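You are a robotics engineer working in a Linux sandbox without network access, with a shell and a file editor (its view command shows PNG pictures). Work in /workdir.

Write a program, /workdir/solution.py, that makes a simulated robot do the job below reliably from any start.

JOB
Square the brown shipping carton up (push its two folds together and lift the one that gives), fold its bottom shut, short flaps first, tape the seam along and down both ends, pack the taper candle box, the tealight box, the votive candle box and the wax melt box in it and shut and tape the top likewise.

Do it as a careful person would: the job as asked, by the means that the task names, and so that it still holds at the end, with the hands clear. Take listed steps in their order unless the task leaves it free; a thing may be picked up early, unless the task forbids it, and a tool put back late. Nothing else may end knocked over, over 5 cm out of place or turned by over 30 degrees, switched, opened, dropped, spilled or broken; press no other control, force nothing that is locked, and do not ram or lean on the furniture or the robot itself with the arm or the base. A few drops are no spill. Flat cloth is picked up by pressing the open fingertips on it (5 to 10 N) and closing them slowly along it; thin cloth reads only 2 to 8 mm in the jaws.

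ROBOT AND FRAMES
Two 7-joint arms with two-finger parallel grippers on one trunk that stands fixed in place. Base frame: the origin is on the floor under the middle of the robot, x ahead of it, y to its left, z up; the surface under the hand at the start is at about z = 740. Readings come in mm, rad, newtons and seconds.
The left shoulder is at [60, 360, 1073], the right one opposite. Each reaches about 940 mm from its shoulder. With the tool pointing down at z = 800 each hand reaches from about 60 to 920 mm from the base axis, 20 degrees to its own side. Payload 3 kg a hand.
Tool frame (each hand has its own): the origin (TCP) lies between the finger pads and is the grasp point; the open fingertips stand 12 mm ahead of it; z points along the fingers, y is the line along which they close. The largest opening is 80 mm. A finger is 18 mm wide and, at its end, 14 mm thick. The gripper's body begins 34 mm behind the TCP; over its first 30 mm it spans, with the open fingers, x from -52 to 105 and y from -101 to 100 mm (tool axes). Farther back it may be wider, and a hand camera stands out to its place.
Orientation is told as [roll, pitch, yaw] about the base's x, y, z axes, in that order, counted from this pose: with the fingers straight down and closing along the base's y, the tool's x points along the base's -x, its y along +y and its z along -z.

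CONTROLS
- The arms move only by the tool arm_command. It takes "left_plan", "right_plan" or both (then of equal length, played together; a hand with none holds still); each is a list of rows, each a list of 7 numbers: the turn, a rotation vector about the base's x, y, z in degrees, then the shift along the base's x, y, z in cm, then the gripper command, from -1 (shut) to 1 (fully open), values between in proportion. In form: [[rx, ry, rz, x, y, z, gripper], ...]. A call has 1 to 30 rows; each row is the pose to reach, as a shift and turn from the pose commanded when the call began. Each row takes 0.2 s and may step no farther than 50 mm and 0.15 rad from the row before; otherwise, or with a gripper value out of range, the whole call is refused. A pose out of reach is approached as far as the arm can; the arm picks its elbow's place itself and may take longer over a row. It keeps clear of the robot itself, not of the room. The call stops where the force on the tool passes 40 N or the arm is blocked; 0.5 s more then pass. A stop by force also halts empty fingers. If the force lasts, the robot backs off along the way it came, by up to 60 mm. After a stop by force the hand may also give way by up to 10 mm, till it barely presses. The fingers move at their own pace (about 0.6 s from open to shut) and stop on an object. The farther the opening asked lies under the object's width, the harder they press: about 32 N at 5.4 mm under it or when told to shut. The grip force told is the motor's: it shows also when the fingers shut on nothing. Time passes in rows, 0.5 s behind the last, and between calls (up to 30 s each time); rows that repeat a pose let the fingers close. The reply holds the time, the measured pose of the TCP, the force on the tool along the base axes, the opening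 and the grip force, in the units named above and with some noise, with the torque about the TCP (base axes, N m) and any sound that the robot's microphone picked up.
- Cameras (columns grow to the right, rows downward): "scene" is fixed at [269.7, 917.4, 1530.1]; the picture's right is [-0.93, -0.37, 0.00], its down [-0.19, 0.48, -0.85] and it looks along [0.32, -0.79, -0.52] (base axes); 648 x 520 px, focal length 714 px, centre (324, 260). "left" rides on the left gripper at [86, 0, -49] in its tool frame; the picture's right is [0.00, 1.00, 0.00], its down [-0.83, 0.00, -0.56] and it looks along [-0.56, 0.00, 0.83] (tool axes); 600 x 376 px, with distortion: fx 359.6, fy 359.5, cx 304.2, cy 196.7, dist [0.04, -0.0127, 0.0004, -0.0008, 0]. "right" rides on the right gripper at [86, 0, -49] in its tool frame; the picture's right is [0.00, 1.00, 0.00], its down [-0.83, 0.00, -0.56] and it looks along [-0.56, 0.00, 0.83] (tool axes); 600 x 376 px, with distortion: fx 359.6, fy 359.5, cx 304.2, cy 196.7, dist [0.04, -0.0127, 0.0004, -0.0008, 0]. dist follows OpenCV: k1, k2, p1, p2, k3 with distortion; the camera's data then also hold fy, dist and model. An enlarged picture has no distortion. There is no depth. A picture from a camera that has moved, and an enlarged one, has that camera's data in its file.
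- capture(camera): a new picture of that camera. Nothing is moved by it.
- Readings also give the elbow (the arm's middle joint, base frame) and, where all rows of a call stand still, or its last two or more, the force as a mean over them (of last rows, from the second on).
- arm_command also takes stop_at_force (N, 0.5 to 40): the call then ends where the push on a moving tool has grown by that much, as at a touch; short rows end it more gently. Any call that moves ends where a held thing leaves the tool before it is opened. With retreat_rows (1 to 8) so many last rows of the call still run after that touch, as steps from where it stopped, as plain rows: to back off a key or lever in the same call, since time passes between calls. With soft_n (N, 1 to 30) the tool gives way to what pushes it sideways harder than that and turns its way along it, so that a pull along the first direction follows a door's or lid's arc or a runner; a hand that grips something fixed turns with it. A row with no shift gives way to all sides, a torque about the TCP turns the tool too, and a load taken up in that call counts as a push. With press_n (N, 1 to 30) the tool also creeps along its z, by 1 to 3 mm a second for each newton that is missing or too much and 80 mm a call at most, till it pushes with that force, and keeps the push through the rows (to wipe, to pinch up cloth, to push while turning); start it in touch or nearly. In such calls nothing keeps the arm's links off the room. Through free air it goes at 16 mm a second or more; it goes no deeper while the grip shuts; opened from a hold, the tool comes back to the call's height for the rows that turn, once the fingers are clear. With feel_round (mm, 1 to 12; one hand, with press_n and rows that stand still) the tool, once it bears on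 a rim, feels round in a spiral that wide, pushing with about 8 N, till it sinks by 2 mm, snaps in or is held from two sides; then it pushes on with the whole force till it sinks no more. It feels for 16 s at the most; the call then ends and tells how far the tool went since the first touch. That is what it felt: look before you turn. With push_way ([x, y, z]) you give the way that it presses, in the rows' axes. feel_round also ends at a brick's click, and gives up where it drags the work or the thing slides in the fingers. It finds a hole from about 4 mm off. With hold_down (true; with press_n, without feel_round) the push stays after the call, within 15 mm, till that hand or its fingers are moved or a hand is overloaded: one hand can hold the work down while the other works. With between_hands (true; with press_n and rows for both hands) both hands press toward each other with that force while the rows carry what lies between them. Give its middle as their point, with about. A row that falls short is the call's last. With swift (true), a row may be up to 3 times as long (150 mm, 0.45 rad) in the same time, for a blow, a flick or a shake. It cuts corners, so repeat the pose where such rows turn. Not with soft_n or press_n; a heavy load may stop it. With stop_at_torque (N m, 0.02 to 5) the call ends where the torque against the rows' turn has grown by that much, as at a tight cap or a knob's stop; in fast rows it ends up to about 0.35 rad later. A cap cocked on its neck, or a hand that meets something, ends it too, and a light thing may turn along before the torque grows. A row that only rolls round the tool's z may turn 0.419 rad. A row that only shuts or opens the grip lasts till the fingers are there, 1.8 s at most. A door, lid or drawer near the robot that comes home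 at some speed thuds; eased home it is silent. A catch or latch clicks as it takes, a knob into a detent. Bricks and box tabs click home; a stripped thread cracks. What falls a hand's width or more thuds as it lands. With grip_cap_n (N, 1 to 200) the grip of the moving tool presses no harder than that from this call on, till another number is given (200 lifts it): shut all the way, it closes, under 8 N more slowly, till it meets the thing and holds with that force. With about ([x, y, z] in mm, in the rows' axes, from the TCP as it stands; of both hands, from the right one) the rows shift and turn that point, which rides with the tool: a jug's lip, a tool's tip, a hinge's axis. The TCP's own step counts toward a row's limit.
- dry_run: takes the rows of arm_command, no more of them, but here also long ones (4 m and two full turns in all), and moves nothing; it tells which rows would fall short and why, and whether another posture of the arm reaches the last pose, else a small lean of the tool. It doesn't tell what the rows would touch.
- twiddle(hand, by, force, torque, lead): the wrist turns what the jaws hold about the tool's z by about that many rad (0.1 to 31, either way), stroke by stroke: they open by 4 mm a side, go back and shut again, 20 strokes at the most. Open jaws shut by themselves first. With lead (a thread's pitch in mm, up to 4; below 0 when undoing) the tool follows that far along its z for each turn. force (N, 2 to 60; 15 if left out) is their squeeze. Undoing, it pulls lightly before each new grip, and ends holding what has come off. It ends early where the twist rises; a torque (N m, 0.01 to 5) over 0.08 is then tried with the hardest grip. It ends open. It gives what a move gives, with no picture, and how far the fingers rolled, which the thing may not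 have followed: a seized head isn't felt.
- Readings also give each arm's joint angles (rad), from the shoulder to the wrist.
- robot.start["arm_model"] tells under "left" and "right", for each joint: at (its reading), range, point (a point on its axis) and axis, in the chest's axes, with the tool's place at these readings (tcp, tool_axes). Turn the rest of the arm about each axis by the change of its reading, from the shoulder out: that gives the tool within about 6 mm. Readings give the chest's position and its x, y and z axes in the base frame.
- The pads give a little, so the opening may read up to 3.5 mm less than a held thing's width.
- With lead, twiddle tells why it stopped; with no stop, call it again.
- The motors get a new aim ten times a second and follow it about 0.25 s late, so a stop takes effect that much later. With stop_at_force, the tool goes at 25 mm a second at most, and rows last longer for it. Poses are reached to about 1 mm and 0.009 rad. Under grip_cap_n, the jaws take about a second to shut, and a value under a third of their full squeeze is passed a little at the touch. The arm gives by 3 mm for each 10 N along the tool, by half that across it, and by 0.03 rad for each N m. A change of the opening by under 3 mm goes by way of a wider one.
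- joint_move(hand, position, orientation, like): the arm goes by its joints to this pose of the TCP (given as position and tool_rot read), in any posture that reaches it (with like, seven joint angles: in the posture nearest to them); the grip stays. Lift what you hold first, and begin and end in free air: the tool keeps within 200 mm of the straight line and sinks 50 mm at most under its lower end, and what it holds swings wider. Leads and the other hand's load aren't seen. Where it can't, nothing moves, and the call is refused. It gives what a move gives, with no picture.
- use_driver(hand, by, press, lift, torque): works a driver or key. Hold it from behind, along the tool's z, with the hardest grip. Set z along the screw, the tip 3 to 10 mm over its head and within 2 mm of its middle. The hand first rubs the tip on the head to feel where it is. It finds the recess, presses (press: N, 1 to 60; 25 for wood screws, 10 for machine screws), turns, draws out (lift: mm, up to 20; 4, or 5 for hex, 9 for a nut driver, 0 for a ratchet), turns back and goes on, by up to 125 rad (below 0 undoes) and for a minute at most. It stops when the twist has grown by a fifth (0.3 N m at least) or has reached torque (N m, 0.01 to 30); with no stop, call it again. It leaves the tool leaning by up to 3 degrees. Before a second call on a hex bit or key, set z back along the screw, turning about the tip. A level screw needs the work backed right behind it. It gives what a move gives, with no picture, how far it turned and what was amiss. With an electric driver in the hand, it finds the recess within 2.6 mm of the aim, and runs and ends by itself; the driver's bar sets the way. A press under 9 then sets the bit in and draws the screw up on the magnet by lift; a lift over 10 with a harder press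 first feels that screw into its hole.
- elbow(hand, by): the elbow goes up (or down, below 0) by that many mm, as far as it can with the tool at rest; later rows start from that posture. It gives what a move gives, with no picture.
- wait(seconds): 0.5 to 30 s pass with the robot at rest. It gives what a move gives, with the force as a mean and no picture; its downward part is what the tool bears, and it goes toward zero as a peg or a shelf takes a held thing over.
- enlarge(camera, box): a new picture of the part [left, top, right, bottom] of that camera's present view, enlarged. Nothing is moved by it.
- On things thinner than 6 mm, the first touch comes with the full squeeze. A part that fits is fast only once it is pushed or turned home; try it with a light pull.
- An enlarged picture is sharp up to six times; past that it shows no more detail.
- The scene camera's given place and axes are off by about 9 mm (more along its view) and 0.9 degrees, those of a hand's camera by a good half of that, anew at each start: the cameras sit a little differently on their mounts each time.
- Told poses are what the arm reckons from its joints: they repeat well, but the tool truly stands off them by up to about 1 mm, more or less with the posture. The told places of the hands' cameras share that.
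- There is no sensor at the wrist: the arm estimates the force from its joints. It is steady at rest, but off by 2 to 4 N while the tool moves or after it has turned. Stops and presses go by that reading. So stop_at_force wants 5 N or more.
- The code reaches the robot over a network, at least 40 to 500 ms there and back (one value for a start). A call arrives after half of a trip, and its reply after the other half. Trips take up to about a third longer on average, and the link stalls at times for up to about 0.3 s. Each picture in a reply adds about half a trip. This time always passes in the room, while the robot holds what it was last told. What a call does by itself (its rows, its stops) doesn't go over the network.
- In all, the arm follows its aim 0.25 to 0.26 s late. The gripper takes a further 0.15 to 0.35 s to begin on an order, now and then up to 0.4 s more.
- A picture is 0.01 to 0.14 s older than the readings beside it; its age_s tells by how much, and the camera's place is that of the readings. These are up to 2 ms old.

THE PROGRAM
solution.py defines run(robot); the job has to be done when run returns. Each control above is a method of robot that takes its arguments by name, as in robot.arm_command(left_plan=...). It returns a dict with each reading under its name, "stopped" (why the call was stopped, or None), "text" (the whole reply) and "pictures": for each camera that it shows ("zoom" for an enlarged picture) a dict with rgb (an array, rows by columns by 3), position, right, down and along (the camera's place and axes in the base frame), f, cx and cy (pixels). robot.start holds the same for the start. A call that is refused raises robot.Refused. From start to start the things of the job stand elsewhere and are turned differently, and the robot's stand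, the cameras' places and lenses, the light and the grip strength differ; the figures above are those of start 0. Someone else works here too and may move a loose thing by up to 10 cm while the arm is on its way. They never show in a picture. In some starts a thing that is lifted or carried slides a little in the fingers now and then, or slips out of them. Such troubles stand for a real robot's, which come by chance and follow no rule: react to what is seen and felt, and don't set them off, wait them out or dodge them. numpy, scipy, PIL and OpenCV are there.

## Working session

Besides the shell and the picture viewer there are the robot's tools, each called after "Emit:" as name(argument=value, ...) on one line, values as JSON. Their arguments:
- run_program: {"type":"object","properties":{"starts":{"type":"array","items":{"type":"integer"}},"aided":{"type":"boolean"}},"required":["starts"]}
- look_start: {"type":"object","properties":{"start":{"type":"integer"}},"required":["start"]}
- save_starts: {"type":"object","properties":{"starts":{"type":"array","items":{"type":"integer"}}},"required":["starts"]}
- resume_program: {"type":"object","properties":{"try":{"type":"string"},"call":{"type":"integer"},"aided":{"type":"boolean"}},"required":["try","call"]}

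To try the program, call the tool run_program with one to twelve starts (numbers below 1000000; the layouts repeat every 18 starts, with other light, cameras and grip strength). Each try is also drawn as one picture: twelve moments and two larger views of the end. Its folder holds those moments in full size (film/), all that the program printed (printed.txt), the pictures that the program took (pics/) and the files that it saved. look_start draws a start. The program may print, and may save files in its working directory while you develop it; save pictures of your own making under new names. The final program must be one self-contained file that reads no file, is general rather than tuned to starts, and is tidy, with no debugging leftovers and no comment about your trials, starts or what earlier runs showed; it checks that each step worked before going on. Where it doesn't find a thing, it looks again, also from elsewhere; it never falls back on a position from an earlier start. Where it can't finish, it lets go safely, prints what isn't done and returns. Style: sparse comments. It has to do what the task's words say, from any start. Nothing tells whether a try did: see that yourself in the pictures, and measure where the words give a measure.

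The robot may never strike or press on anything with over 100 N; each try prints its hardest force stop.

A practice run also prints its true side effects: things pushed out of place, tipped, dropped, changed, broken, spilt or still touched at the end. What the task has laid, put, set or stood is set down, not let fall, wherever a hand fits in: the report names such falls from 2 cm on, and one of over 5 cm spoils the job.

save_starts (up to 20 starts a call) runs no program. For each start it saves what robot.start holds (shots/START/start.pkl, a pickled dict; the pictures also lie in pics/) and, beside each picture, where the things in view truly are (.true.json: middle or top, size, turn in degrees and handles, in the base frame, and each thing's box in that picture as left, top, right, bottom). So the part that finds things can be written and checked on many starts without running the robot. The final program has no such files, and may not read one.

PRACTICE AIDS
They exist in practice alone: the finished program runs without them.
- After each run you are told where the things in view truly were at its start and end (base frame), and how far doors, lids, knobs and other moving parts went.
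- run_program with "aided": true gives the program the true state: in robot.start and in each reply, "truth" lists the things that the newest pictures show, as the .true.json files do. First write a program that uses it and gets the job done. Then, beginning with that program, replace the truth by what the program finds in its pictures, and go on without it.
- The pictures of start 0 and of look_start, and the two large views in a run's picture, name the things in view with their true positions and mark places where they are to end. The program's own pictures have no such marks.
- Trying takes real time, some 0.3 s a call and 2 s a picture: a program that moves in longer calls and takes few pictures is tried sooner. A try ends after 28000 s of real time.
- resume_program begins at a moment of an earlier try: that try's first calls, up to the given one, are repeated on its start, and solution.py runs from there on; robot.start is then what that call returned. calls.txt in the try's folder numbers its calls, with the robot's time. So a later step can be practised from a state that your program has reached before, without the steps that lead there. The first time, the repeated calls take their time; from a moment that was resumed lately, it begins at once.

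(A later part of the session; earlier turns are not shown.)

```bash
cd /workdir; cat src/a_base.py src/b_arms.py
```

```text
"""Squares a flat carton, folds and tapes its bottom, packs four boxes, folds and tapes its top."""
import contextlib
import functools
import itertools

import cv2
import numpy as np
from scipy.ndimage import map_coordinates
from scipy.spatial.transform import Rotation

L, R = 'left', 'right'
X, Y, Z = np.eye(3)
DOWN = np.diag([-1., 1., -1.])
SHOULDER = {L: np.array([60., 360., 1073.]), R: np.array([60., -360., 1073.])}
SIDE = {L: 1, R: -1}
TABLE = 740.

# Carton, mm: spans between the middles of the boards, wall heights, flap length, board thickness.
LONG, SHORT, LONG_HIGH, SHORT_HIGH, FLAP, BOARD = 243.5, 173.5, 101., 93., 86., 3.5
# Height of the upper long flaps' hinges with the carton on its shut bottom, and on its open top flaps.
UPRIGHT, UPENDED = 102.7, 187.
BOXES = {'taper candle box': (170, 48, 26), 'tealight box': (122, 42, 35),
         'votive candle box': (96, 50, 42), 'wax melt box': (84, 52, 28)}

# Tape gun lying on its side, from the middle of its roll: x toward the nose, y toward the blade, z up.
GUN = 'tape gun'
GUN_GRIP = np.array([-74.5, -26.5, 0.])
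GUN_ROLLER = np.array([104.5, -59.5, 0.])
GUN_MIDDLE = 29.
GUN_SAG = 27.5
COLOURS = {**dict(zip(BOXES, ('red', 'blue', 'green', 'yellow'))), GUN: 'red'}


class Failed(Exception):
    """A step could not be done."""


def vec(*values):
    return np.array(values, float)


def unit(v):
    return np.asarray(v, float) / np.linalg.norm(v)


def sin(degrees):
    return np.sin(np.radians(degrees))


def cos(degrees):
    return np.cos(np.radians(degrees))


def wrap(degrees, period=360.):
    return (degrees + period / 2) % period - period / 2


def ramp(x, low, high):
    return float(np.clip((x - low) / (high - low), 0, 1))


def rot(axis, degrees):
    return cv2.Rodrigues(unit(axis) * np.radians(degrees))[0]


def heading(degrees):
    return vec(cos(degrees), sin(degrees), 0)


def azimuth(v):
    return np.degrees(np.arctan2(v[1], v[0]))


def at_height(p, z):
    return vec(p[0], p[1], z)


def frame(z, x):
    z = unit(z)
    x = unit(x - z * (x @ z))
    return np.column_stack([x, np.cross(z, x), z])


GUN_TOOL = frame(vec(sin(GUN_SAG), 0, -cos(GUN_SAG)), X)


def leaning(toward, degrees, camera):
    """Fingers down, the wrist leaning toward one side, the camera on another."""
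    return frame(-Z * cos(degrees) - toward * sin(degrees), camera)


def tip_at(point, Q, x=0., y=0.):
    """The pose that puts the spot (x, y) of the fingertips' plane on a point."""
    return point - Q @ vec(x, y, 12), Q


def turn_between(Qa, Qb):
    return Rotation.from_matrix(Qb @ Qa.T).as_rotvec()


def blend(a, b, t):
    return a[0] + (b[0] - a[0]) * t, Rotation.from_rotvec(turn_between(a[1], b[1]) * t).as_matrix() @ a[1]


def shifted(pose, by):
    return pose[0] + by, pose[1]


def steps(points, sizes):
    """Points along a polyline of parameters, no farther apart than sizes; without the first."""
    points = np.array(points, float)
    out = []
        count = max(1, int(np.ceil(np.max(np.abs(b - a) / sizes))))
        out += list(np.linspace(a, b, count + 1)[1:])
    return out


def rectangle(centre, yaw, x_range, y_range):
    e, n = heading(yaw)[:2], heading(yaw + 90)[:2]
    return np.array([centre[:2] + e * x_range[i] + n * y_range[j] for i, j in ((0, 0), (1, 0), (1, 1), (0, 1))])


def gap(a, b):
    """Clearance of two rectangles along their sides' normals; negative where they overlap."""
    axes = np.array([unit(r[i] - r[0]) for r in (a, b) for i in (1, 3)]).T
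    pa, pb = a @ axes, b @ axes
    return np.maximum(pa.min(0) - pb.max(0), pb.min(0) - pa.max(0)).max()


def least_gap(shape, others):
    return min([gap(shape, other) for other in others], default=1e3)


def stretch(h, pose):
    """How far the wrist would be beyond the arm's easy reach."""
    p, Q = pose
    d = Q.T @ (SHOULDER[h] - p) + 207 * Z
    return np.hypot(np.hypot(d[0], d[1]) - 88, d[2]) - 706


def drawn_in(h, pose):
    return shifted(pose, 1.1 * max(0, stretch(h, pose)) * unit(at_height(SHOULDER[h] - pose[0], 0)))


def clearance(points, centre, yaw, size):
    """Distances of points from a block that stands on the table."""
    local = np.abs((points - at_height(centre, TABLE + size[2] / 2)) @ rot(Z, yaw)) - np.array(size) / 2
    return np.linalg.norm(np.maximum(local, 0), axis=-1) + np.minimum(local.max(-1), 0)


class Arms:
    """Absolute poses on top of the robot's relative rows."""

    POSTURE = {L: [0.3, 0, 0.1, 2.2, 0, 0.93, 0.4], R: [-0.3, 0, -0.1, 2.2, 0, 0.93, -0.4]}
    PARK = {L: vec(480, 450, 1100), R: vec(530, -290, 1100)}

    def __init__(self, robot):
        self.robot = robot
        self.last = robot.start
        self.aim = {h: self.pose(h) for h in (L, R)}
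        self.opening = {h: 0. if self.squeeze(h) > 5 else self.width(h) for h in (L, R)}
        self.sounds = []

    def pose(self, h):
        turn = Rotation.from_euler('xyz', self.last[h + '_tool_rot']).as_matrix()
        return np.array(self.last[h + '_position'], float), turn @ DOWN

    def force(self, h):
        return np.array(self.last[h + '_force'], float)

    def width(self, h):
        return self.last[h + '_grip_width']

    def squeeze(self, h):
        return self.last[h + '_gripper_force']

    def note(self, reply):
        if 'left_position' in reply:
            self.last = reply
        for line in reply['text'].splitlines():
            if line.startswith('heard:'):
                self.sounds += [sound.strip() for sound in line[6:].split(',')]
        return reply

    def wait(self, seconds=0.5):
        self.note(self.robot.wait(seconds=seconds))

    def play(self, rows, **options):
        """Runs equally long lists of poses; False if the arms were stopped or fell short."""
        for first in range(0, len(next(iter(rows.values()))), 30):
            part = {h: poses[first:first + 30] for h, poses in rows.items()}
            plans = {h + '_plan': [np.r_[np.degrees(turn_between(self.aim[h][1], Q)), (p - self.aim[h][0]) / 10,
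                                         np.clip(self.opening[h] / 40 - 1, -1, 1)].tolist() for p, Q in poses]
                     for h, poses in part.items()}
            reply = self.note(self.robot.arm_command(**plans, **options))
            arrived = not reply['stopped']
            for h, poses in part.items():
                self.aim[h] = poses[-1]
                p, Q = self.pose(h)
                slack = 3 + 0.35 * np.linalg.norm(self.force(h))
                if (reply['stopped'] or np.linalg.norm(p - poses[-1][0]) > slack
                        or np.linalg.norm(turn_between(Q, poses[-1][1])) > 0.01 * slack):
                    self.aim[h] = p, Q
                    arrived = arrived and 'out of reach' not in reply['text']
            if not arrived:
                return False
            if any(self.aim[h] is not poses[-1] for h, poses in part.items()):
                return self.move({h: poses[first + len(part[h]) - 1:] for h, poses in rows.items()}, **options) \
                    if len(next(iter(rows.values()))) > 1 else True
        return True

    def move(self, paths, step=40., spin=7., **options):
        """Goes through a pose or a list of poses for each hand, at most step mm and spin degrees a row."""
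        paths = {h: path if isinstance(path, list) else [path] for h, path in paths.items()}
        rows = {h: [] for h in paths}
        here = dict(self.aim)
        for i in range(max(map(len, paths.values()))):
            goal = {h: path[min(i, len(path) - 1)] for h, path in paths.items()}
            count = int(np.ceil(max(max(np.linalg.norm(goal[h][0] - here[h][0]) / step, 1e-6,
                                        np.degrees(np.linalg.norm(turn_between(here[h][1], goal[h][1]))) / spin)
                                    for h in paths)))
            for h in paths:
                rows[h] += [blend(here[h], goal[h], (j + 1) / count) for j in range(count)]
            here = goal
        return self.play(rows, **options)

    def go(self, paths, step=40., spin=7., **options):
        if not self.move(paths, step, spin, **options):
            raise Failed('an arm was stopped or could not reach')

    def shift(self, shifts, step=40.):
        self.go({h: shifted(self.aim[h], by) for h, by in shifts.items()}, step)

    def jaws(self, openings):
        self.opening.update(openings)
        self.play({h: [self.aim[h]] * 2 for h in openings})

    @staticmethod
    def yaw(h, pose):
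        """The turn of a tool about the vertical, counted so that the wrist's range has no jump."""
        x, y, z, w = Rotation.from_matrix(pose[1] @ DOWN).as_quat()
        middle = azimuth(pose[0] - SHOULDER[h]) - 45 * SIDE[h]
        return middle + wrap(2 * np.degrees(np.arctan2(z, w)) - middle)

    def wrist_room(self, h, pose):
        """Roughly how many degrees the last joint has left."""
        return 164 - abs(self.yaw(h, pose) - azimuth(pose[0] - SHOULDER[h]) + 45 * SIDE[h])

    def travel(self, goals, height, step=45., spin=8.):
        """Up to a height, across, turning the way that the wrist can, and down to the goals."""
        paths = {}
        for h, goal in goals.items():
            a, b = [(at_height(p, max(p[2], height)), Q) for p, Q in (self.aim[h], goal)]
            paths[h] = a, b, self.yaw(h, b) - self.yaw(h, a)
        count = int(max(max(np.linalg.norm(b[0] - a[0]) / step, abs(turn) / spin) for a, b, turn in paths.values()) * 1.1) + 1
        for h, (a, b, turn) in paths.items():
            unturned = b[0], rot(Z, -turn) @ b[1]
            across = [(t, blend(a, unturned, t)) for t in np.linspace(0, 1, count + 1)]
            paths[h] = [(p, rot(Z, turn * t) @ Q) for t, (p, Q) in across] + [goals[h]]
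        if L in paths:
            paths[L][:-1] = self.detour(paths[L][:-1], paths[R][:-1] if R in paths else [self.aim[R]])
        for h, path in paths.items():
            path[:-1] = [drawn_in(h, pose) for pose in path[:-1]]
        if any(self.aim[h][0][2] < height - 1 for h in paths):
            self.go({h: path[0] for h, path in paths.items()}, step, spin)
        folded = R in paths and min(np.linalg.norm((p - SHOULDER[R])[:2]) for p, _ in paths[R]) < 495
        size = 4 if folded else 20
        for first in range(1, count + 2, size):
            self.raise_elbows(*paths)
            self.go({h: path[first:first + size] for h, path in paths.items()}, step, spin)

    @staticmethod
    def detour(left, right):
        """Bends the left hand's way outward where it would come near the right hand."""
        points, others = np.array([p for p, _ in left]), np.array([p for p, _ in right])
        for bulge in range(0, 330, 30):
            bent = points + np.outer(sin(np.linspace(0, 180, len(left))), Y * bulge)
            apart = np.linalg.norm((bent - others)[:, :2], axis=1)
            if apart.min() >= min(320, apart[0], apart[-1]) and apart[len(left) // 3:-len(left) // 3].min(initial=320) >= 320:
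                break
        return [(p, Q) for p, (_, Q) in zip(bent, left)]

    def raise_elbows(self, *hands):
        """Keeps the elbows from swinging out into the room."""
        for h in hands:
            p, Q = self.aim[h]
            sideways = unit(np.cross(Z, p - 250 * Q[:, 2] - SHOULDER[h]))
            elbow = self.last[h + '_elbow'] - SHOULDER[h]
            if abs(elbow @ sideways) > (20 if h == R and elbow[1] < -45 else 110):
                self.note(self.robot.elbow(hand=h, by=200))

    def untwist(self, h, like=None):
        """Brings the arm into an easy posture with the tool where it is."""
        p, Q = self.aim[h]
        self.note(self.robot.joint_move(hand=h, position=p.tolist(), like=like or self.POSTURE[h],
                                        orientation=Rotation.from_matrix(Q @ DOWN).as_euler('xyz').tolist()))
        self.aim[h] = self.pose(h)

    def park(self, *hands):
        self.travel({h: (self.PARK[h], DOWN) for h in hands}, 1080)
        self.relax(*hands)

    def relax(self, *hands):
        for h in hands:
            angles = self.last[h + '_joint angles']
            if abs(angles[4]) > 0.35 or abs(angles[2]) > 1:
                self.untwist(h)

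    def withdraw(self):
        """Lifts low hands straight up, one at a time."""
        for h in sorted((L, R), key=lambda h: -self.pose(h)[0][2]):
            p, Q = self.aim[h]
            if p[2] < 1020:
                self.move({h: (at_height(p, 1020), Q)}, 20)

    def grip(self, h, width, what):
        self.jaws({h: 0})
        if not max(0.6, width - 6) < self.width(h) < width + 6:
            raise Failed(f'{what} was not gripped')

    def at_rest(self):
        self.wait()
        return {h: self.force(h) for h in (L, R)}

    def press(self, ways, newtons, limit, what=None, rest=None):
        """Creeps along each hand's way until the hands push with that force, and tells how far that was."""
        rest = rest or self.at_rest()
        gone = 0.
        while True:
            push = np.mean([(rest[h] - self.force(h)) @ way for h, way in ways.items()])
            if push >= newtons - 0.5 or (gone >= limit and not what):
                return gone
            if gone >= limit:
                raise Failed(f'{what} could not be felt')
            step = np.clip((newtons - push) / 3.3, 0.8, 3)
            self.go({h: [shifted(self.aim[h], way * step)] * 3 for h, way in ways.items()})
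            gone += step
```

```bash
cd /workdir; sed -n 1,290p src/d_job.py
```

```text
class Job:
    """Each step looks first, does what is still missing and raises Failed if that did not work."""

    # Box: place along the seam, turn of the hand from the seam, grip off the box's middle, the box it lies on.
    PACKING = {'taper candle box': (30, 47, 0, None), 'tealight box': (30, 47, 0, 'taper candle box'),
               'votive candle box': (-33, 133, 32, None), 'wax melt box': (-33, 133, 28, 'votive candle box')}

    def __init__(self, robot):
        self.arms = Arms(robot)
        self.eyes = Eyes(robot, self.arms)
        self.gun_home = self.gun_hold = self.gun_as_taken = None
        self.box_in_hand = None

    def plan(self):
        part = functools.partial
        return [('finding the things', self.eyes.survey),
                ('squaring the carton', self.square),
                ('standing it bottom up', self.stand_up),
                ('folding and taping the bottom', part(self.shut, UPENDED)),
                ('turning it over', self.turn_over),
                *[(f'packing the {name}', part(self.pack, name)) for name in BOXES],
                ('folding and taping the top', part(self.shut, UPRIGHT)),
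                ('taking the hands away', part(self.arms.park, L, R))]

    def let_go(self):
        """Puts down what is held and takes the hands out of the work."""
        arms = self.arms
        for h in (R, L):
            if (self.gun_hold if h == L else self.box_in_hand) is None and arms.opening[h] < 10:
                arms.jaws({h: arms.width(h) + 15})
        arms.withdraw()
        if self.box_in_hand:
            self.set_aside()
        if self.gun_hold:
            arms.park(R)
            self.return_gun()
        arms.park(L, R)

    # Where things go

    def outlines(self):
        shapes = []
        for name, place in self.eyes.places.items():
            if name == GUN:
                shapes += [rectangle(place, place[2], (-57, 120), (-73, 56)), rectangle(place, place[2], (-192, -57), (-45, -12))]
            else:
                shapes.append(rectangle(place, place[2], *[(-side / 2, side / 2) for side in self.eyes.sizes[name][:2]]))
        return shapes

    def turning_spot(self):
        """Where the lying carton can be turned round."""
        rims = np.concatenate([np.linspace(r, np.roll(r, 1, 0), 12).reshape(-1, 2) for r in self.outlines()])

        def cost(p):
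            room = np.linalg.norm(rims - p[:2], axis=1).min()
            return 10 * max(0, 200 - room) + 3 * max(0, 225 - room) + abs(p[0] - 520) + 0.5 * abs(p[1] - 110)
        return min((vec(x, y, TABLE) for x in self.eyes.edge + np.arange(85, 290, 10) for y in range(-60, 300, 10)), key=cost)

    def working_spot(self):
        """Where and how the carton stands so that both arms can work on it and the boxes can be picked up."""
        others = self.outlines()
        hands = [rectangle(place, place[2], (-55, 55), (-105, 105)) for name, place in self.eyes.places.items() if name != GUN]

        def seam(p):
            return azimuth(p - SHOULDER[L]) + 58

        def cost(p):
            outline = rectangle(p, seam(p), (-125, 125), (-90, 90))
            reach = np.linalg.norm((p - SHOULDER[L])[:2])
            holder = p + heading(seam(p)) * 90 + Z * 220, leaning(heading(seam(p) - 45), 30, X)
            return (10 * max(0, 45 - least_gap(outline, others)) + 3 * max(0, 15 - least_gap(outline, hands))
                    + abs(reach - 545) + 0.3 * abs(p[1] - 40) + 3 * max(0, stretch(R, holder)))
        spot = min((vec(x, y, TABLE) for x in self.eyes.edge + np.arange(100, 300, 10) for y in range(-40, 260, 10)), key=cost)
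        return spot, seam(spot)

    # Squaring

    def square(self):
        arms = self.arms
        centre, u, skew, _ = self.eyes.see_carton()
        if skew > 55:
            return
        w = np.cross(Z, u)
        stopper, lifter = (L, R) if u[1] < 0 else (R, L)
        others = self.outlines()

        def room(offset):
            fingers = ((288, 325), (offset - 12, offset + 12)), ((-170, -120), (offset - 42, offset + 42))
            return min(10, *[least_gap(rectangle(centre, azimuth(u), *f), others) for f in fingers]) - abs(offset) / 20
        centre = centre + w * max(range(-20, 21, 5), key=room)
        floor = {L: 0., R: 0.}

        def stop(s, z, tilt):
            return tip_at(centre + u * s + Z * (z + floor[stopper]), leaning(-u, tilt, -u), x=9)

        def hook(s, z, tilt):
            Q = leaning(u, tilt, -w * np.sign(w[0]))
            return tip_at(centre + u * s + Z * (z + floor[lifter]), Q, y=40 * np.sign(Q[:, 1] @ u))

        def folds(a, closer):
            """The hands at the two folds with the carton open by a degrees."""
            give = max(0, 21 - 69 * cos(a) / sin(a))
            return {stopper: stop(-139 + closer - give, 0.8, 5 + 22 * ramp(a, 25, 60)),
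                    lifter: hook(122 - closer + 170 * cos(a) + 3 * ramp(a, 40, 90), 3.9 + 170 * sin(a), 6 - 5 * ramp(a, 60, 90))}

        start = max(2, skew)
        arms.opening.update({stopper: 40, lifter: 80})
        beside = {stopper: stop(-150, 2.5, 0), lifter: hook(300, 4, 6) if start < 6 else folds(start, -8)[lifter]}
        arms.travel({h: shifted(pose, Z * 50) for h, pose in beside.items()}, TABLE + 220)
        self.eyes.confirm(L, R)
        arms.go(beside, 15)
        for h in (L, R) if start < 6 else (stopper,):
            gone = arms.press({h: -Z}, 5, 9, 'the table')
            floor[h] = 4 - gone
            arms.shift({h: Z * gone})
        arms.go(folds(start, -7), 5)
        rest = arms.at_rest()
        arms.go(folds(start, 0), 2)
        closer = arms.press({stopper: u, lifter: -u}, 7 if start < 6 else 3, 7, 'the folds', rest)
        for first, last in itertools.pairwise([start] + [a for a in (12, 20, 28, 90) if a > start]):
            poses = [folds(a, closer) for a in steps([first, last], 2)]
            arms.go({h: [pose[h] for pose in poses] for h in (L, R)})
            if last < 30 and not 1.5 < (arms.force(lifter) - rest[lifter]) @ u < 25:
                raise Failed('the fold did not give')
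        arms.press({lifter: -Z}, 14, 10, 'the raised fold', rest)
        arms.go({stopper: [stop(-190, 5, 27), stop(-215, 70, 20), stop(-330, 130, 20), stop(-350, 260, 10)]}, 25)

        # Card springs back, so the creases are bent well past square.
        top = arms.aim[lifter]
        for arc in ([(90, 0), (105, 0), (131, 2)], [(131, 2), (90, 2), (75, 5), (62, 13)]):
            arms.go({lifter: [shifted(top, 170 * (u * cos(a) + Z * (sin(a) - 1)) + Z * up) for a, up in steps(arc, (2.5, 9))]})
            arms.wait(6)
        arms.shift({lifter: Z * 60 + u * 5}, 15)
        self.eyes.carton[3] = 68
        if self.eyes.see_carton()[2] < 55:
            raise Failed('the carton did not stay open')

    def turn_lying(self):
        """Turns the open carton between both hands until its bottom faces the left arm."""
        arms = self.arms
        for attempt in range(3):
            centre, u, skew, _ = self.eyes.see_carton()
            turn = wrap(180 - azimuth(u))
            spot = self.turning_spot()
            if abs(turn) < 15 and np.linalg.norm(spot - centre) < 60:
                return
            top = centre + u * 170 * cos(skew) + Z * (170 * sin(skew) - 3)
            left = np.sign((rot(Z, turn / 2) @ u)[1])
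            out = {L: u * left, R: -u * left}
            beside = {h: (top + out[h] * (158 if out[h] @ u < 0 else 151), frame(-Z, out[h])) for h in out}
            arms.opening.update({L: 80, R: 80})
            arms.travel({h: shifted(beside[h], Z * 60) for h in out}, TABLE + 260)
            self.eyes.confirm(L, R)
            arms.go(beside, 20)
            rest = arms.at_rest()
            arms.shift({h: -15 * out[h] for h in out}, 5)
            arms.press({h: -out[h] for h in out}, 4, 14, 'the carton', rest)
            held = dict(arms.aim)
            ways = [(centre + (spot - centre) * ramp(t, 0, 0.35), rot(Z, turn * ramp(t, 0.15, 1))) for t in np.linspace(0, 1, 40)]
            self.eyes.carton[:3] = *spot[:2], 180
            arms.go({h: [(p + T @ (held[h][0] - centre), T @ held[h][1]) for p, T in ways] for h in out}, 15)
            arms.shift({h: rot(Z, turn) @ out[h] * 20 for h in out}, 8)
        raise Failed('the carton could not be turned')

    def stand_up(self):
        """Takes the carton by an upper flap and stands it bottom up on the working spot."""
        arms = self.arms
        if self.eyes.posture(UPENDED, None) == UPENDED:
            return
        self.turn_lying()
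        centre, u, skew, _ = self.eyes.see_carton()
        w = np.cross(Z, u)
        grip, Q = centre + u * (170 * cos(skew) - 30) + Z * (170 * sin(skew) + 5) - w * 118, frame(w, u)
        arms.opening[L] = 40
        arms.park(R)
        arms.travel({L: (grip - w * 70, Q)}, TABLE + 260)
        self.eyes.confirm(L)
        arms.go({L: (grip, Q)}, 12)
        arms.grip(L, BOARD, 'the flap')
        pivot = centre + w * 136.5
        arms.go({L: [(pivot + rot(-u, 90 * t) @ (grip - pivot) - w * 200 * t + Z * 12 * ramp(t, 0, 0.3), rot(-u, 90 * t) @ Q)
                     for t in np.linspace(0, 1, 30)]})
        spot, seam = self.working_spot()
        p, Q = arms.aim[L]
        turn = rot(Z, wrap(seam + 8 - azimuth(-u)))
        self.eyes.expect(UPENDED, spot, seam + 8)
        arms.go({L: (at_height(spot + turn @ w * 84, p[2]), turn @ Q)}, 12, 3)
        arms.shift({L: -Z * 12}, 3)
        arms.jaws({L: 30})
        arms.shift({L: Z * 50}, 15)
        self.eyes.see_carton()

    # Folding

    def shut(self, rim):
        for _ in range(9):
            right, far, left, near = self.eyes.see_carton()[3]
            if min(left, right) > 64 and self.taped(rim):
                return
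            if max(left, right) < 15 and min(far, near) < 50:
                self.fold_short_flaps(rim)
            elif max(far, near) < 50:
                raise Failed('a long flap is in before the short ones')
            elif left < 33:
                self.fold_long_flap(L, rim)
            elif right < 33:
                self.fold_long_flap(R, rim)
            else:
                self.tape(rim)
        raise Failed('the flaps did not stay shut')

    def fold_short_flaps(self, rim):
        """Both hands bend the short flaps in at once, so that their pushes cancel and square the carton."""
        arms = self.arms
        centre, s, skew, _ = self.eyes.see_carton()
        normal = rot(Z, skew - 90) @ s
        deepest = {L: 120, R: 120} if rim == UPENDED else {L: 108, R: 102}

        def pose(h, bend, reach):
            side = SIDE[h]
            bend = min(bend, deepest[h])
            inward = -side * unit(normal + (s - normal) * ramp(bend, 0, 80))
            Q = frame(-Z, side * rot(Z, 70) @ s)
            point = (centre + side * s * LONG / 2 + Z * (rim - 4.5) + reach * (Z * cos(bend) + inward * sin(bend))
                     + 2 * (Z * sin(bend) - inward * cos(bend)))
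            return tip_at(point, Q, y=54 * np.sign(Q[:, 1] @ inward))

        arms.opening.update({L: 80, R: 80})
        arms.travel({h: pose(h, -14, 130) for h in (L, R)}, TABLE + rim + 150)
        self.eyes.confirm(L, R)
        arms.go({h: pose(h, -24, 64) for h in (L, R)}, 15)
        arc = steps([(-24, 64), (0, 60), (90, 59), (105, 60), (120, 64), (90, 59), (60, 66), (30, 120)], (5, 8))
        arms.go({h: [pose(h, *a) for a in arc] for h in (L, R)})

    def fold_long_flap(self, h, rim):
        """A fingertip takes the flap down by its edge. The other hand keeps the short flaps down till it covers them."""
        arms = self.arms
        centre, s, _, bends = self.eyes.see_carton()
        k = np.cross(Z, s)
        start, edge, inward = bends[2 if h == L else 0] - 1, FLAP - 3, -SIDE[h] * k

        def holder(along, up, roll):
            Q = rot(-k, roll) @ leaning(-k, 28, k)
            return tip_at(centre + s * along + k * 4 + Z * (rim + up), Q, x=-9, y=-54 * np.sign(Q[:, 1] @ s))

        def folder(bend, reach):
            point = (centre - inward * SHORT / 2 + s * (132 if h == L else 0) + Z * rim
                     + reach * (Z * cos(bend) + inward * sin(bend)) + 2 * (Z * sin(bend) - inward * cos(bend)))
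            return tip_at(point, leaning(-inward, 20, -inward))

        def fold(*arc):
            arms.go({h: [folder(*a) for a in steps(arc, (3, 4))]})

        first = h == L and start < 25
        arms.opening.update({L: 80, R: 80})
        arms.travel({h: folder(start, 125), **({R: holder(-72, 120, 15)} if first else {})}, TABLE + rim + 150)
        self.eyes.confirm(L, R)
        if first:
            arms.go({R: holder(-72, 55, 15)}, 15)
            way = (-72, 55, 15), (-66, 22, 15), (-47, 20, 15), (-48, 0, 13), (-54, -6.5, 0)
            arms.go({R: [holder(*a) for a in steps(way, (4, 4, 2))]})
        fold((start, 100), (start, edge), (48, edge))
        if first:
            arms.go({R: [shifted(arms.aim[R], Z * 36 - k * 8), shifted(arms.aim[R], Z * 105 - k * 35)]}, 12)
            arms.shift({R: Z * 20 - k * 120})
        fold((48, edge), (89, edge), (89, edge), (89, edge), (70, edge + 1), (55, edge + 5), (45, 115))

    # Taping

    def gun_pose(self, hub, turn):
        p, Q = self.gun_hold or (GUN_GRIP, GUN_TOOL)
        return hub + turn @ p, turn @ Q

    def gun_lying(self, place, up=0.):
        return self.gun_pose(at_height(place, TABLE + GUN_MIDDLE + up), rot(Z, place[2]))

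    def gun_upright(self, roller, s, lean, pry=0.):
        """The gun nose down, leaning toward s; pry turns the hand further, to press the roller on a wall."""
        k = np.cross(Z, s)
        turn = rot(k, lean) @ np.column_stack([-Z, -s, k])
        p, Q = self.gun_pose(roller - turn @ GUN_ROLLER, turn)
        return p, rot(k, pry) @ Q

    def gun_swing(self, s):
        """The gun's way from over its place to upright beside the carton."""
        return [drawn_in(L, self.gun_lying(self.gun_home, 290))] + [(vec(560, 360, 1220), self.gun_upright(Z, s, lean)[1]) for lean in (50, 0)]

    def check_gun(self):
```

```bash
cd /workdir; sed -n 290,560p src/d_job.py
```

```text
    def check_gun(self):
        """Measures how far the gun has slid and swung in the fingers."""
        x, y, _, z, pitch, _ = self.eyes.held_gun() - self.gun_as_taken
        hub = rot(Y, -pitch) @ (vec(x, y, z) - GUN_GRIP)
        grip = vec(-np.sqrt(hub[0] ** 2 + hub[1] ** 2 - GUN_GRIP[1] ** 2), GUN_GRIP[1], -hub[2])
        self.gun_hold = grip, rot(Y, -pitch) @ GUN_TOOL
        return np.linalg.norm(grip - GUN_GRIP) + abs(pitch)

    def take_gun(self):
        arms = self.arms
        self.gun_home = self.eyes.find(GUN, L, 1040)
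        arms.opening[L] = 40
        arms.travel({L: self.gun_lying(self.gun_home, 70)}, 1000)
        self.eyes.confirm(L, name=GUN)
        arms.go({L: self.gun_lying(self.gun_home)}, 10)
        arms.grip(L, 22, 'the tape gun')
        self.gun_as_taken = self.eyes.held_gun()
        if np.abs(self.gun_as_taken).max() > 7:
            raise Failed('the tape gun sits badly in the hand')
        self.gun_hold = GUN_GRIP, GUN_TOOL
        arms.shift({L: Z * 30}, 6)
        self.check_gun()

    def return_gun(self):
        arms = self.arms
        if arms.width(L) > 10:
            if arms.aim[L][1][2, 2] > -0.6:
                arms.go({L: self.gun_swing(heading(25))[1::-1]}, 35, 6)
            arms.go({L: self.gun_lying(self.gun_home, 40)}, 35, 6)
            self.check_gun()
            arms.go({L: self.gun_lying(self.gun_home, 1)}, 5)
        self.gun_hold = None
        arms.jaws({L: 40})
        arms.shift({L: Z * 70 - heading(self.gun_home[2]) * 15}, 12)

    def tape(self, rim):
        """One strip: up the near wall, along the seam, down the far wall, while the right hand holds the flaps."""
        arms = self.arms
        centre, s, _, bends = self.eyes.see_carton()
        k = np.cross(Z, s)
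        gap_middle = FLAP * (sin(bends[0]) - sin(bends[2])) / 2
        here = -160, 90, 0, 0

        def holder(along, across, up, side, tilt):
            toward = rot(Z, side) @ s
            return tip_at(centre + s * along + k * across + Z * (rim + up), leaning(toward, tilt, toward), x=9)

        def roller(along, up, lean, pry):
            return self.gun_upright(centre + s * along - k * 2 + Z * (rim + up), s, lean, pry)

        def roll(*way, pace=4):
            nonlocal here
            arms.go({L: [roller(*a) for a in steps([here, *way], (pace, pace, 3, 3))]})
            here = way[-1]

        arms.park(R)
        self.take_gun()
        arms.go({L: self.gun_swing(s) + [roller(*here)]}, 35, 6)
        if self.check_gun() > 16:
            raise Failed('the tape gun slid in the hand')
        arms.opening[R] = 80
        roll((-165, 20, 0, 0), pace=15)
        arms.travel({R: holder(80, gap_middle, 110, -8, 10)}, TABLE + rim + 120)
        self.eyes.confirm(R)
        roll((-160, -44, 0, 0), pace=15)
        arms.go({R: holder(80, gap_middle, 32, -8, 10)}, 5, stop_at_force=20)
        arms.opening[R] = 64
        way = (80, gap_middle, 32, -8, 10), (80, 0, 5, -45, 30), (80, 0, -6, -45, 30)
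        arms.go({R: [holder(*a) for a in steps(way, 3)]})

        self.check_gun()
        roll((-136, -47, 0, 0), (-133, -47, 0, -11), (-133, -8, 0, -11), (-138, -8, 0, 0), pace=2.5)
        roll((-138, 10, 0, 0), (-124, 26, 0, 0), (-112, 24, 0, 0))
        self.check_gun()
        roll((-112, 10, 0, 0), (-55, 10, 0, 0), pace=3)
        arms.go({R: [holder(80, 0, 20, -45, 30), holder(90, -150, 35, -45, 30), holder(-20, -220, 40, -90, 25)]})
        roll((112, 9, 40, 0), pace=3)
        arms.go({R: holder(-55, -50, 20, -90, 25)})
        arms.go({R: holder(-55, -50, -5.5, -90, 25)}, 5)
        self.check_gun()
        roll((122, 12, 48, 0), (136, 5, 50, 0), (139, -10, 50, 0))
        roll((133, -10, 50, 13), (133, -47, 50, 13), (138, -47, 50, 0), pace=2.5)

        arms.sounds.clear()
        for cut in ((138, -78, 50, 0), (137, -78, 38, 0), (138, -78, 30, 0)):
            if 'snap' not in arms.sounds:
                roll(cut)
        roll((160, -50, 40, 0), (175, 50, 25, 0), pace=8)
        arms.shift({R: Z * 40}, 10)
        arms.park(R)
        self.return_gun()

    def taped(self, rim):
        """Looks whether tape lies along the whole seam and down both end walls."""
        centre, s, _, _ = self.eyes.see_carton()
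        k = np.cross(Z, s)
        seam = self.eyes.tape_cover(self.eyes.views, centre + Z * (rim + 2) + np.outer(np.arange(-110, 111, 5), s), k)
        ends = {h: centre - SIDE[h] * s * (LONG + BOARD) / 2 + Z * rim for h in (L, R)}
        views = self.eyes.look_at({h: (ends[h] - Z * 30, azimuth(s) + turn, 40, 230) for h, turn in ((L, -30), (R, 140))},
                                  TABLE + rim + 100)
        tabs = [self.eyes.tape_cover([view], ends[h] - np.outer(np.arange(10, 42, 3), Z), k) for h, view in zip((L, R), views)]
        return min(part.mean() for part in (seam, *tabs)) > 0.85

    # Turning over

    def turn_over(self):
        """Takes the carton between both hands by its long walls and rolls it onto its taped bottom."""
        arms = self.arms
        if self.eyes.posture(UPRIGHT, UPENDED) == UPRIGHT:
            return
        centre, s, _, _ = self.eyes.see_carton()
        k = np.cross(Z, s)

        def pose(h, out, up, roll, tilt):
            side = SIDE[h] * k
            Q = rot(k, roll) @ rot(s, SIDE[h] * tilt) @ frame(-side, -Z)
            return tip_at(centre + side * (out + 9 * abs(sin(tilt))) + Z * up, Q)

        def both(*way, sizes=(10, 10, 6, 3)):
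            arms.go({h: [pose(h, *a) for a in steps(way, sizes)] for h in (L, R)})

        wall = (SHORT + BOARD) / 2
        arms.opening.update({L: 80, R: 80})
        arms.travel({h: pose(h, wall + 40, 290, 0, 60) for h in (L, R)}, 1030)
        self.eyes.confirm(L, R)
        both((wall + 40, 290, 0, 60), (wall + 25, 200, 0, 28), (wall + 20, 118, 0, 28), sizes=(20, 20, 6, 5))
        rest = arms.at_rest()
        both((wall + 20, 118, 0, 28), (wall, 118, 0, 28), sizes=5)
        out = wall - arms.press({L: -k, R: k}, 10, 12, 'the carton', rest)
        self.eyes.expect(UPRIGHT, centre, azimuth(s))
        both((out, 118, 0, 28), (out, 240, 0, 0), (out, 240, 180, 0), (out, 120, 180, -20), (out, 84, 180, -20))
        arms.press({L: -Z, R: -Z}, 3, 24)
        arms.shift({L: k * 25, R: -k * 25}, 5)
        both((wall + 25, 80, 180, -20), (wall + 70, 200, 180, -35), (wall + 110, 300, 180, -70), sizes=(20, 20, 6, 5))
        self.eyes.see_carton()

    # Packing

    @staticmethod
    def box_grip(place, top, flip=0., offset=0., skew=0., pitch=0., roll=0.):
        lie = place[2] + flip
        return (at_height(place, TABLE + top - 9 + abs(roll) / 4) - heading(lie) * offset,
                rot(Z, lie + skew) @ rot(X, roll) @ rot(Y, pitch) @ DOWN)

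    def blocks(self, but):
        eyes = self.eyes
        return [(place, place[2], (240, 150, 58) if name == GUN else eyes.sizes[name])
                for name, place in eyes.places.items() if name != but] + [(eyes.carton, eyes.carton[2], (255, 185, 195))]

    def hand_fits(self, pose, opening, blocks):
        """Whether the right hand is in reach and clear of the table, the wall and the blocks."""
        fingers = [(x, y, 12) for x in (-9, 9) for y in (opening / 2, opening / 2 + 14)]
        body = [(x, y, z) for x in (-24, 24) for y in (60, 104) for z in (-30, -95)]
        rest = [(-56, 20, -41), (109, 20, -35), (-60, 30, -200), (60, 30, -200), (0, 65, -200)]
        half = np.array(fingers + body + rest)
        points = pose[0] + np.r_[half, half * (1, -1, 1)] @ pose[1].T
        return self.arms.wrist_room(R, pose) > 15 and stretch(R, pose) < 0 and 3 <= min(
            points[:, 2].min() - TABLE + 2, points[:, 1].min() - self.eyes.wall, *[clearance(points, *b).min() for b in blocks])

    def pick(self, name, grip, opening, offset, pitch):
        arms = self.arms
        arms.opening[R] = opening
        arms.travel({R: shifted(grip, Z * 60)}, TABLE + 230)
        self.eyes.confirm(R, name=name)
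        arms.go({R: grip}, 5, stop_at_force=12)
        arms.grip(R, self.eyes.sizes[name][1], f'the {name}')
        self.box_in_hand = name, offset, pitch
        arms.shift({R: Z * 15}, 5)
        self.check_box()

    def check_box(self):
        name = self.box_in_hand[0]
        if self.arms.width(R) < 15:
            self.box_in_hand = None
            raise Failed(f'the {name} slipped out')

    def set_down(self, pose):
        """Lowers the box until it bears and lets go; False if something is in the way."""
        arms = self.arms
        self.check_box()
        arms.move({R: shifted(pose, -Z * 4)}, 5, stop_at_force=7)
        self.check_box()
        if arms.pose(R)[0][2] > pose[0][2] + 17:
            raise Failed(f'the {self.box_in_hand[0]} met something on its way down')
        arms.jaws({R: arms.width(R) + 10})
        self.box_in_hand = None

    def set_aside(self):
        """Puts the held box on a free spot where it is easy to grip."""
        name, offset, pitch = self.box_in_hand
        blocks = self.blocks(name)

        def cost(p):
            room = min(clearance(at_height(p, TABLE + 20), *b) - (50 if b[2][2] > 100 else 0) for b in blocks)
            return 5 * max(0, 100 - room) + np.linalg.norm(p[:2] - (620, -280))
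        place = min((vec(x, y, 0 if pitch < 0 else 120) for x in self.eyes.edge + np.arange(100, 400, 20)
                     for y in np.arange(self.eyes.wall + 130, -100, 20)), key=cost)
        pose = self.box_grip(place, self.eyes.sizes[name][2], 0, offset, 0, pitch)
        self.arms.travel({R: shifted(pose, Z * 40)}, TABLE + 140)
        self.set_down(pose)
        self.eyes.places[name] = place
        self.arms.shift({R: Z * 60})

    def fetch(self, name):
        """Takes a box that can't be gripped squarely in any way that fits, and sets it aside."""
        place, size, blocks = self.eyes.places[name], self.eyes.sizes[name], self.blocks(name)
        ways = itertools.product((0, 180), (0, -25, 25), (0, -14, 14, -27, 27), (0, -15, 15, -30, 30, 45), (0, -7, 7, -14, 14))
        for way in sorted(ways, key=lambda way: np.abs(way) @ (0, 0.2, 1, 0.5, 2)):
            grip = self.box_grip(place, size[2], *way)
            opening = min(80, size[1] + 18 + abs(way[2]) * 0.7)
            underside = grip[0] + vec((-52, 0, -45), (105, 0, -39)) @ grip[1].T
            if self.hand_fits(grip, opening, blocks) and clearance(underside, place, place[2], size).min() > 2:
                self.pick(name, grip, opening, way[1], way[3])
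                return self.set_aside()
        raise Failed(f'the {name} is out of reach')

    def pack(self, name):
        arms, eyes = self.arms, self.eyes
        along, yaw, offset, under = self.PACKING[name]
        centre, s, _, _ = eyes.see_carton()
        arms.park(L)
        for attempt in range(3):
            try:
                place = eyes.find(name, R, TABLE + 240)
            except Failed:
                if eyes.in_carton(name):
                    return
                raise
            _, width, height = eyes.sizes[name]
            top = 2 * BOARD + (eyes.sizes[under][2] if under else 0) + height
            pitch = 7 if top < 40 else 0
            grips = [self.box_grip(place, height, flip, offset, 0, pitch) for flip in (0, 180)]
            grips = [grip for grip in grips if self.hand_fits(grip, width + 18, self.blocks(name))]
            if grips:
                break
            self.fetch(name)
        else:
            raise Failed(f'the {name} could not be gripped')
        self.pick(name, max(grips, key=lambda grip: arms.wrist_room(R, grip)), width + 18, offset, pitch)
        Q = rot(Z, azimuth(s) + yaw) @ rot(Y, pitch) @ DOWN
        goal = at_height(centre + s * along + Q[:, 2] * 50, TABLE + max(32, top - 9))
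        arms.travel({R: (at_height(goal, TABLE + 245), Q)}, TABLE + 260)
        eyes.confirm(R)
        self.set_down((goal, Q))
        arms.shift({R: Z * 200}, 20)
        if not eyes.in_carton(name):
            raise Failed(f'the {name} is not in the carton')


def run(robot):
    job = Job(robot)
    plan = job.plan()
    for done, (_, step) in enumerate(plan):
        for attempt in range(4):
            try:
                step()
                break
            except (Failed, robot.Refused) as trouble:
                print(f'{plan[done][0].capitalize()}: {trouble}.')
                for _ in range(2):
                    with contextlib.suppress(Failed, robot.Refused):
                        job.let_go()
                        break
        else:
            print('Not done: ' + '; '.join(what for what, _ in plan[done:]) + '.')
            return
```

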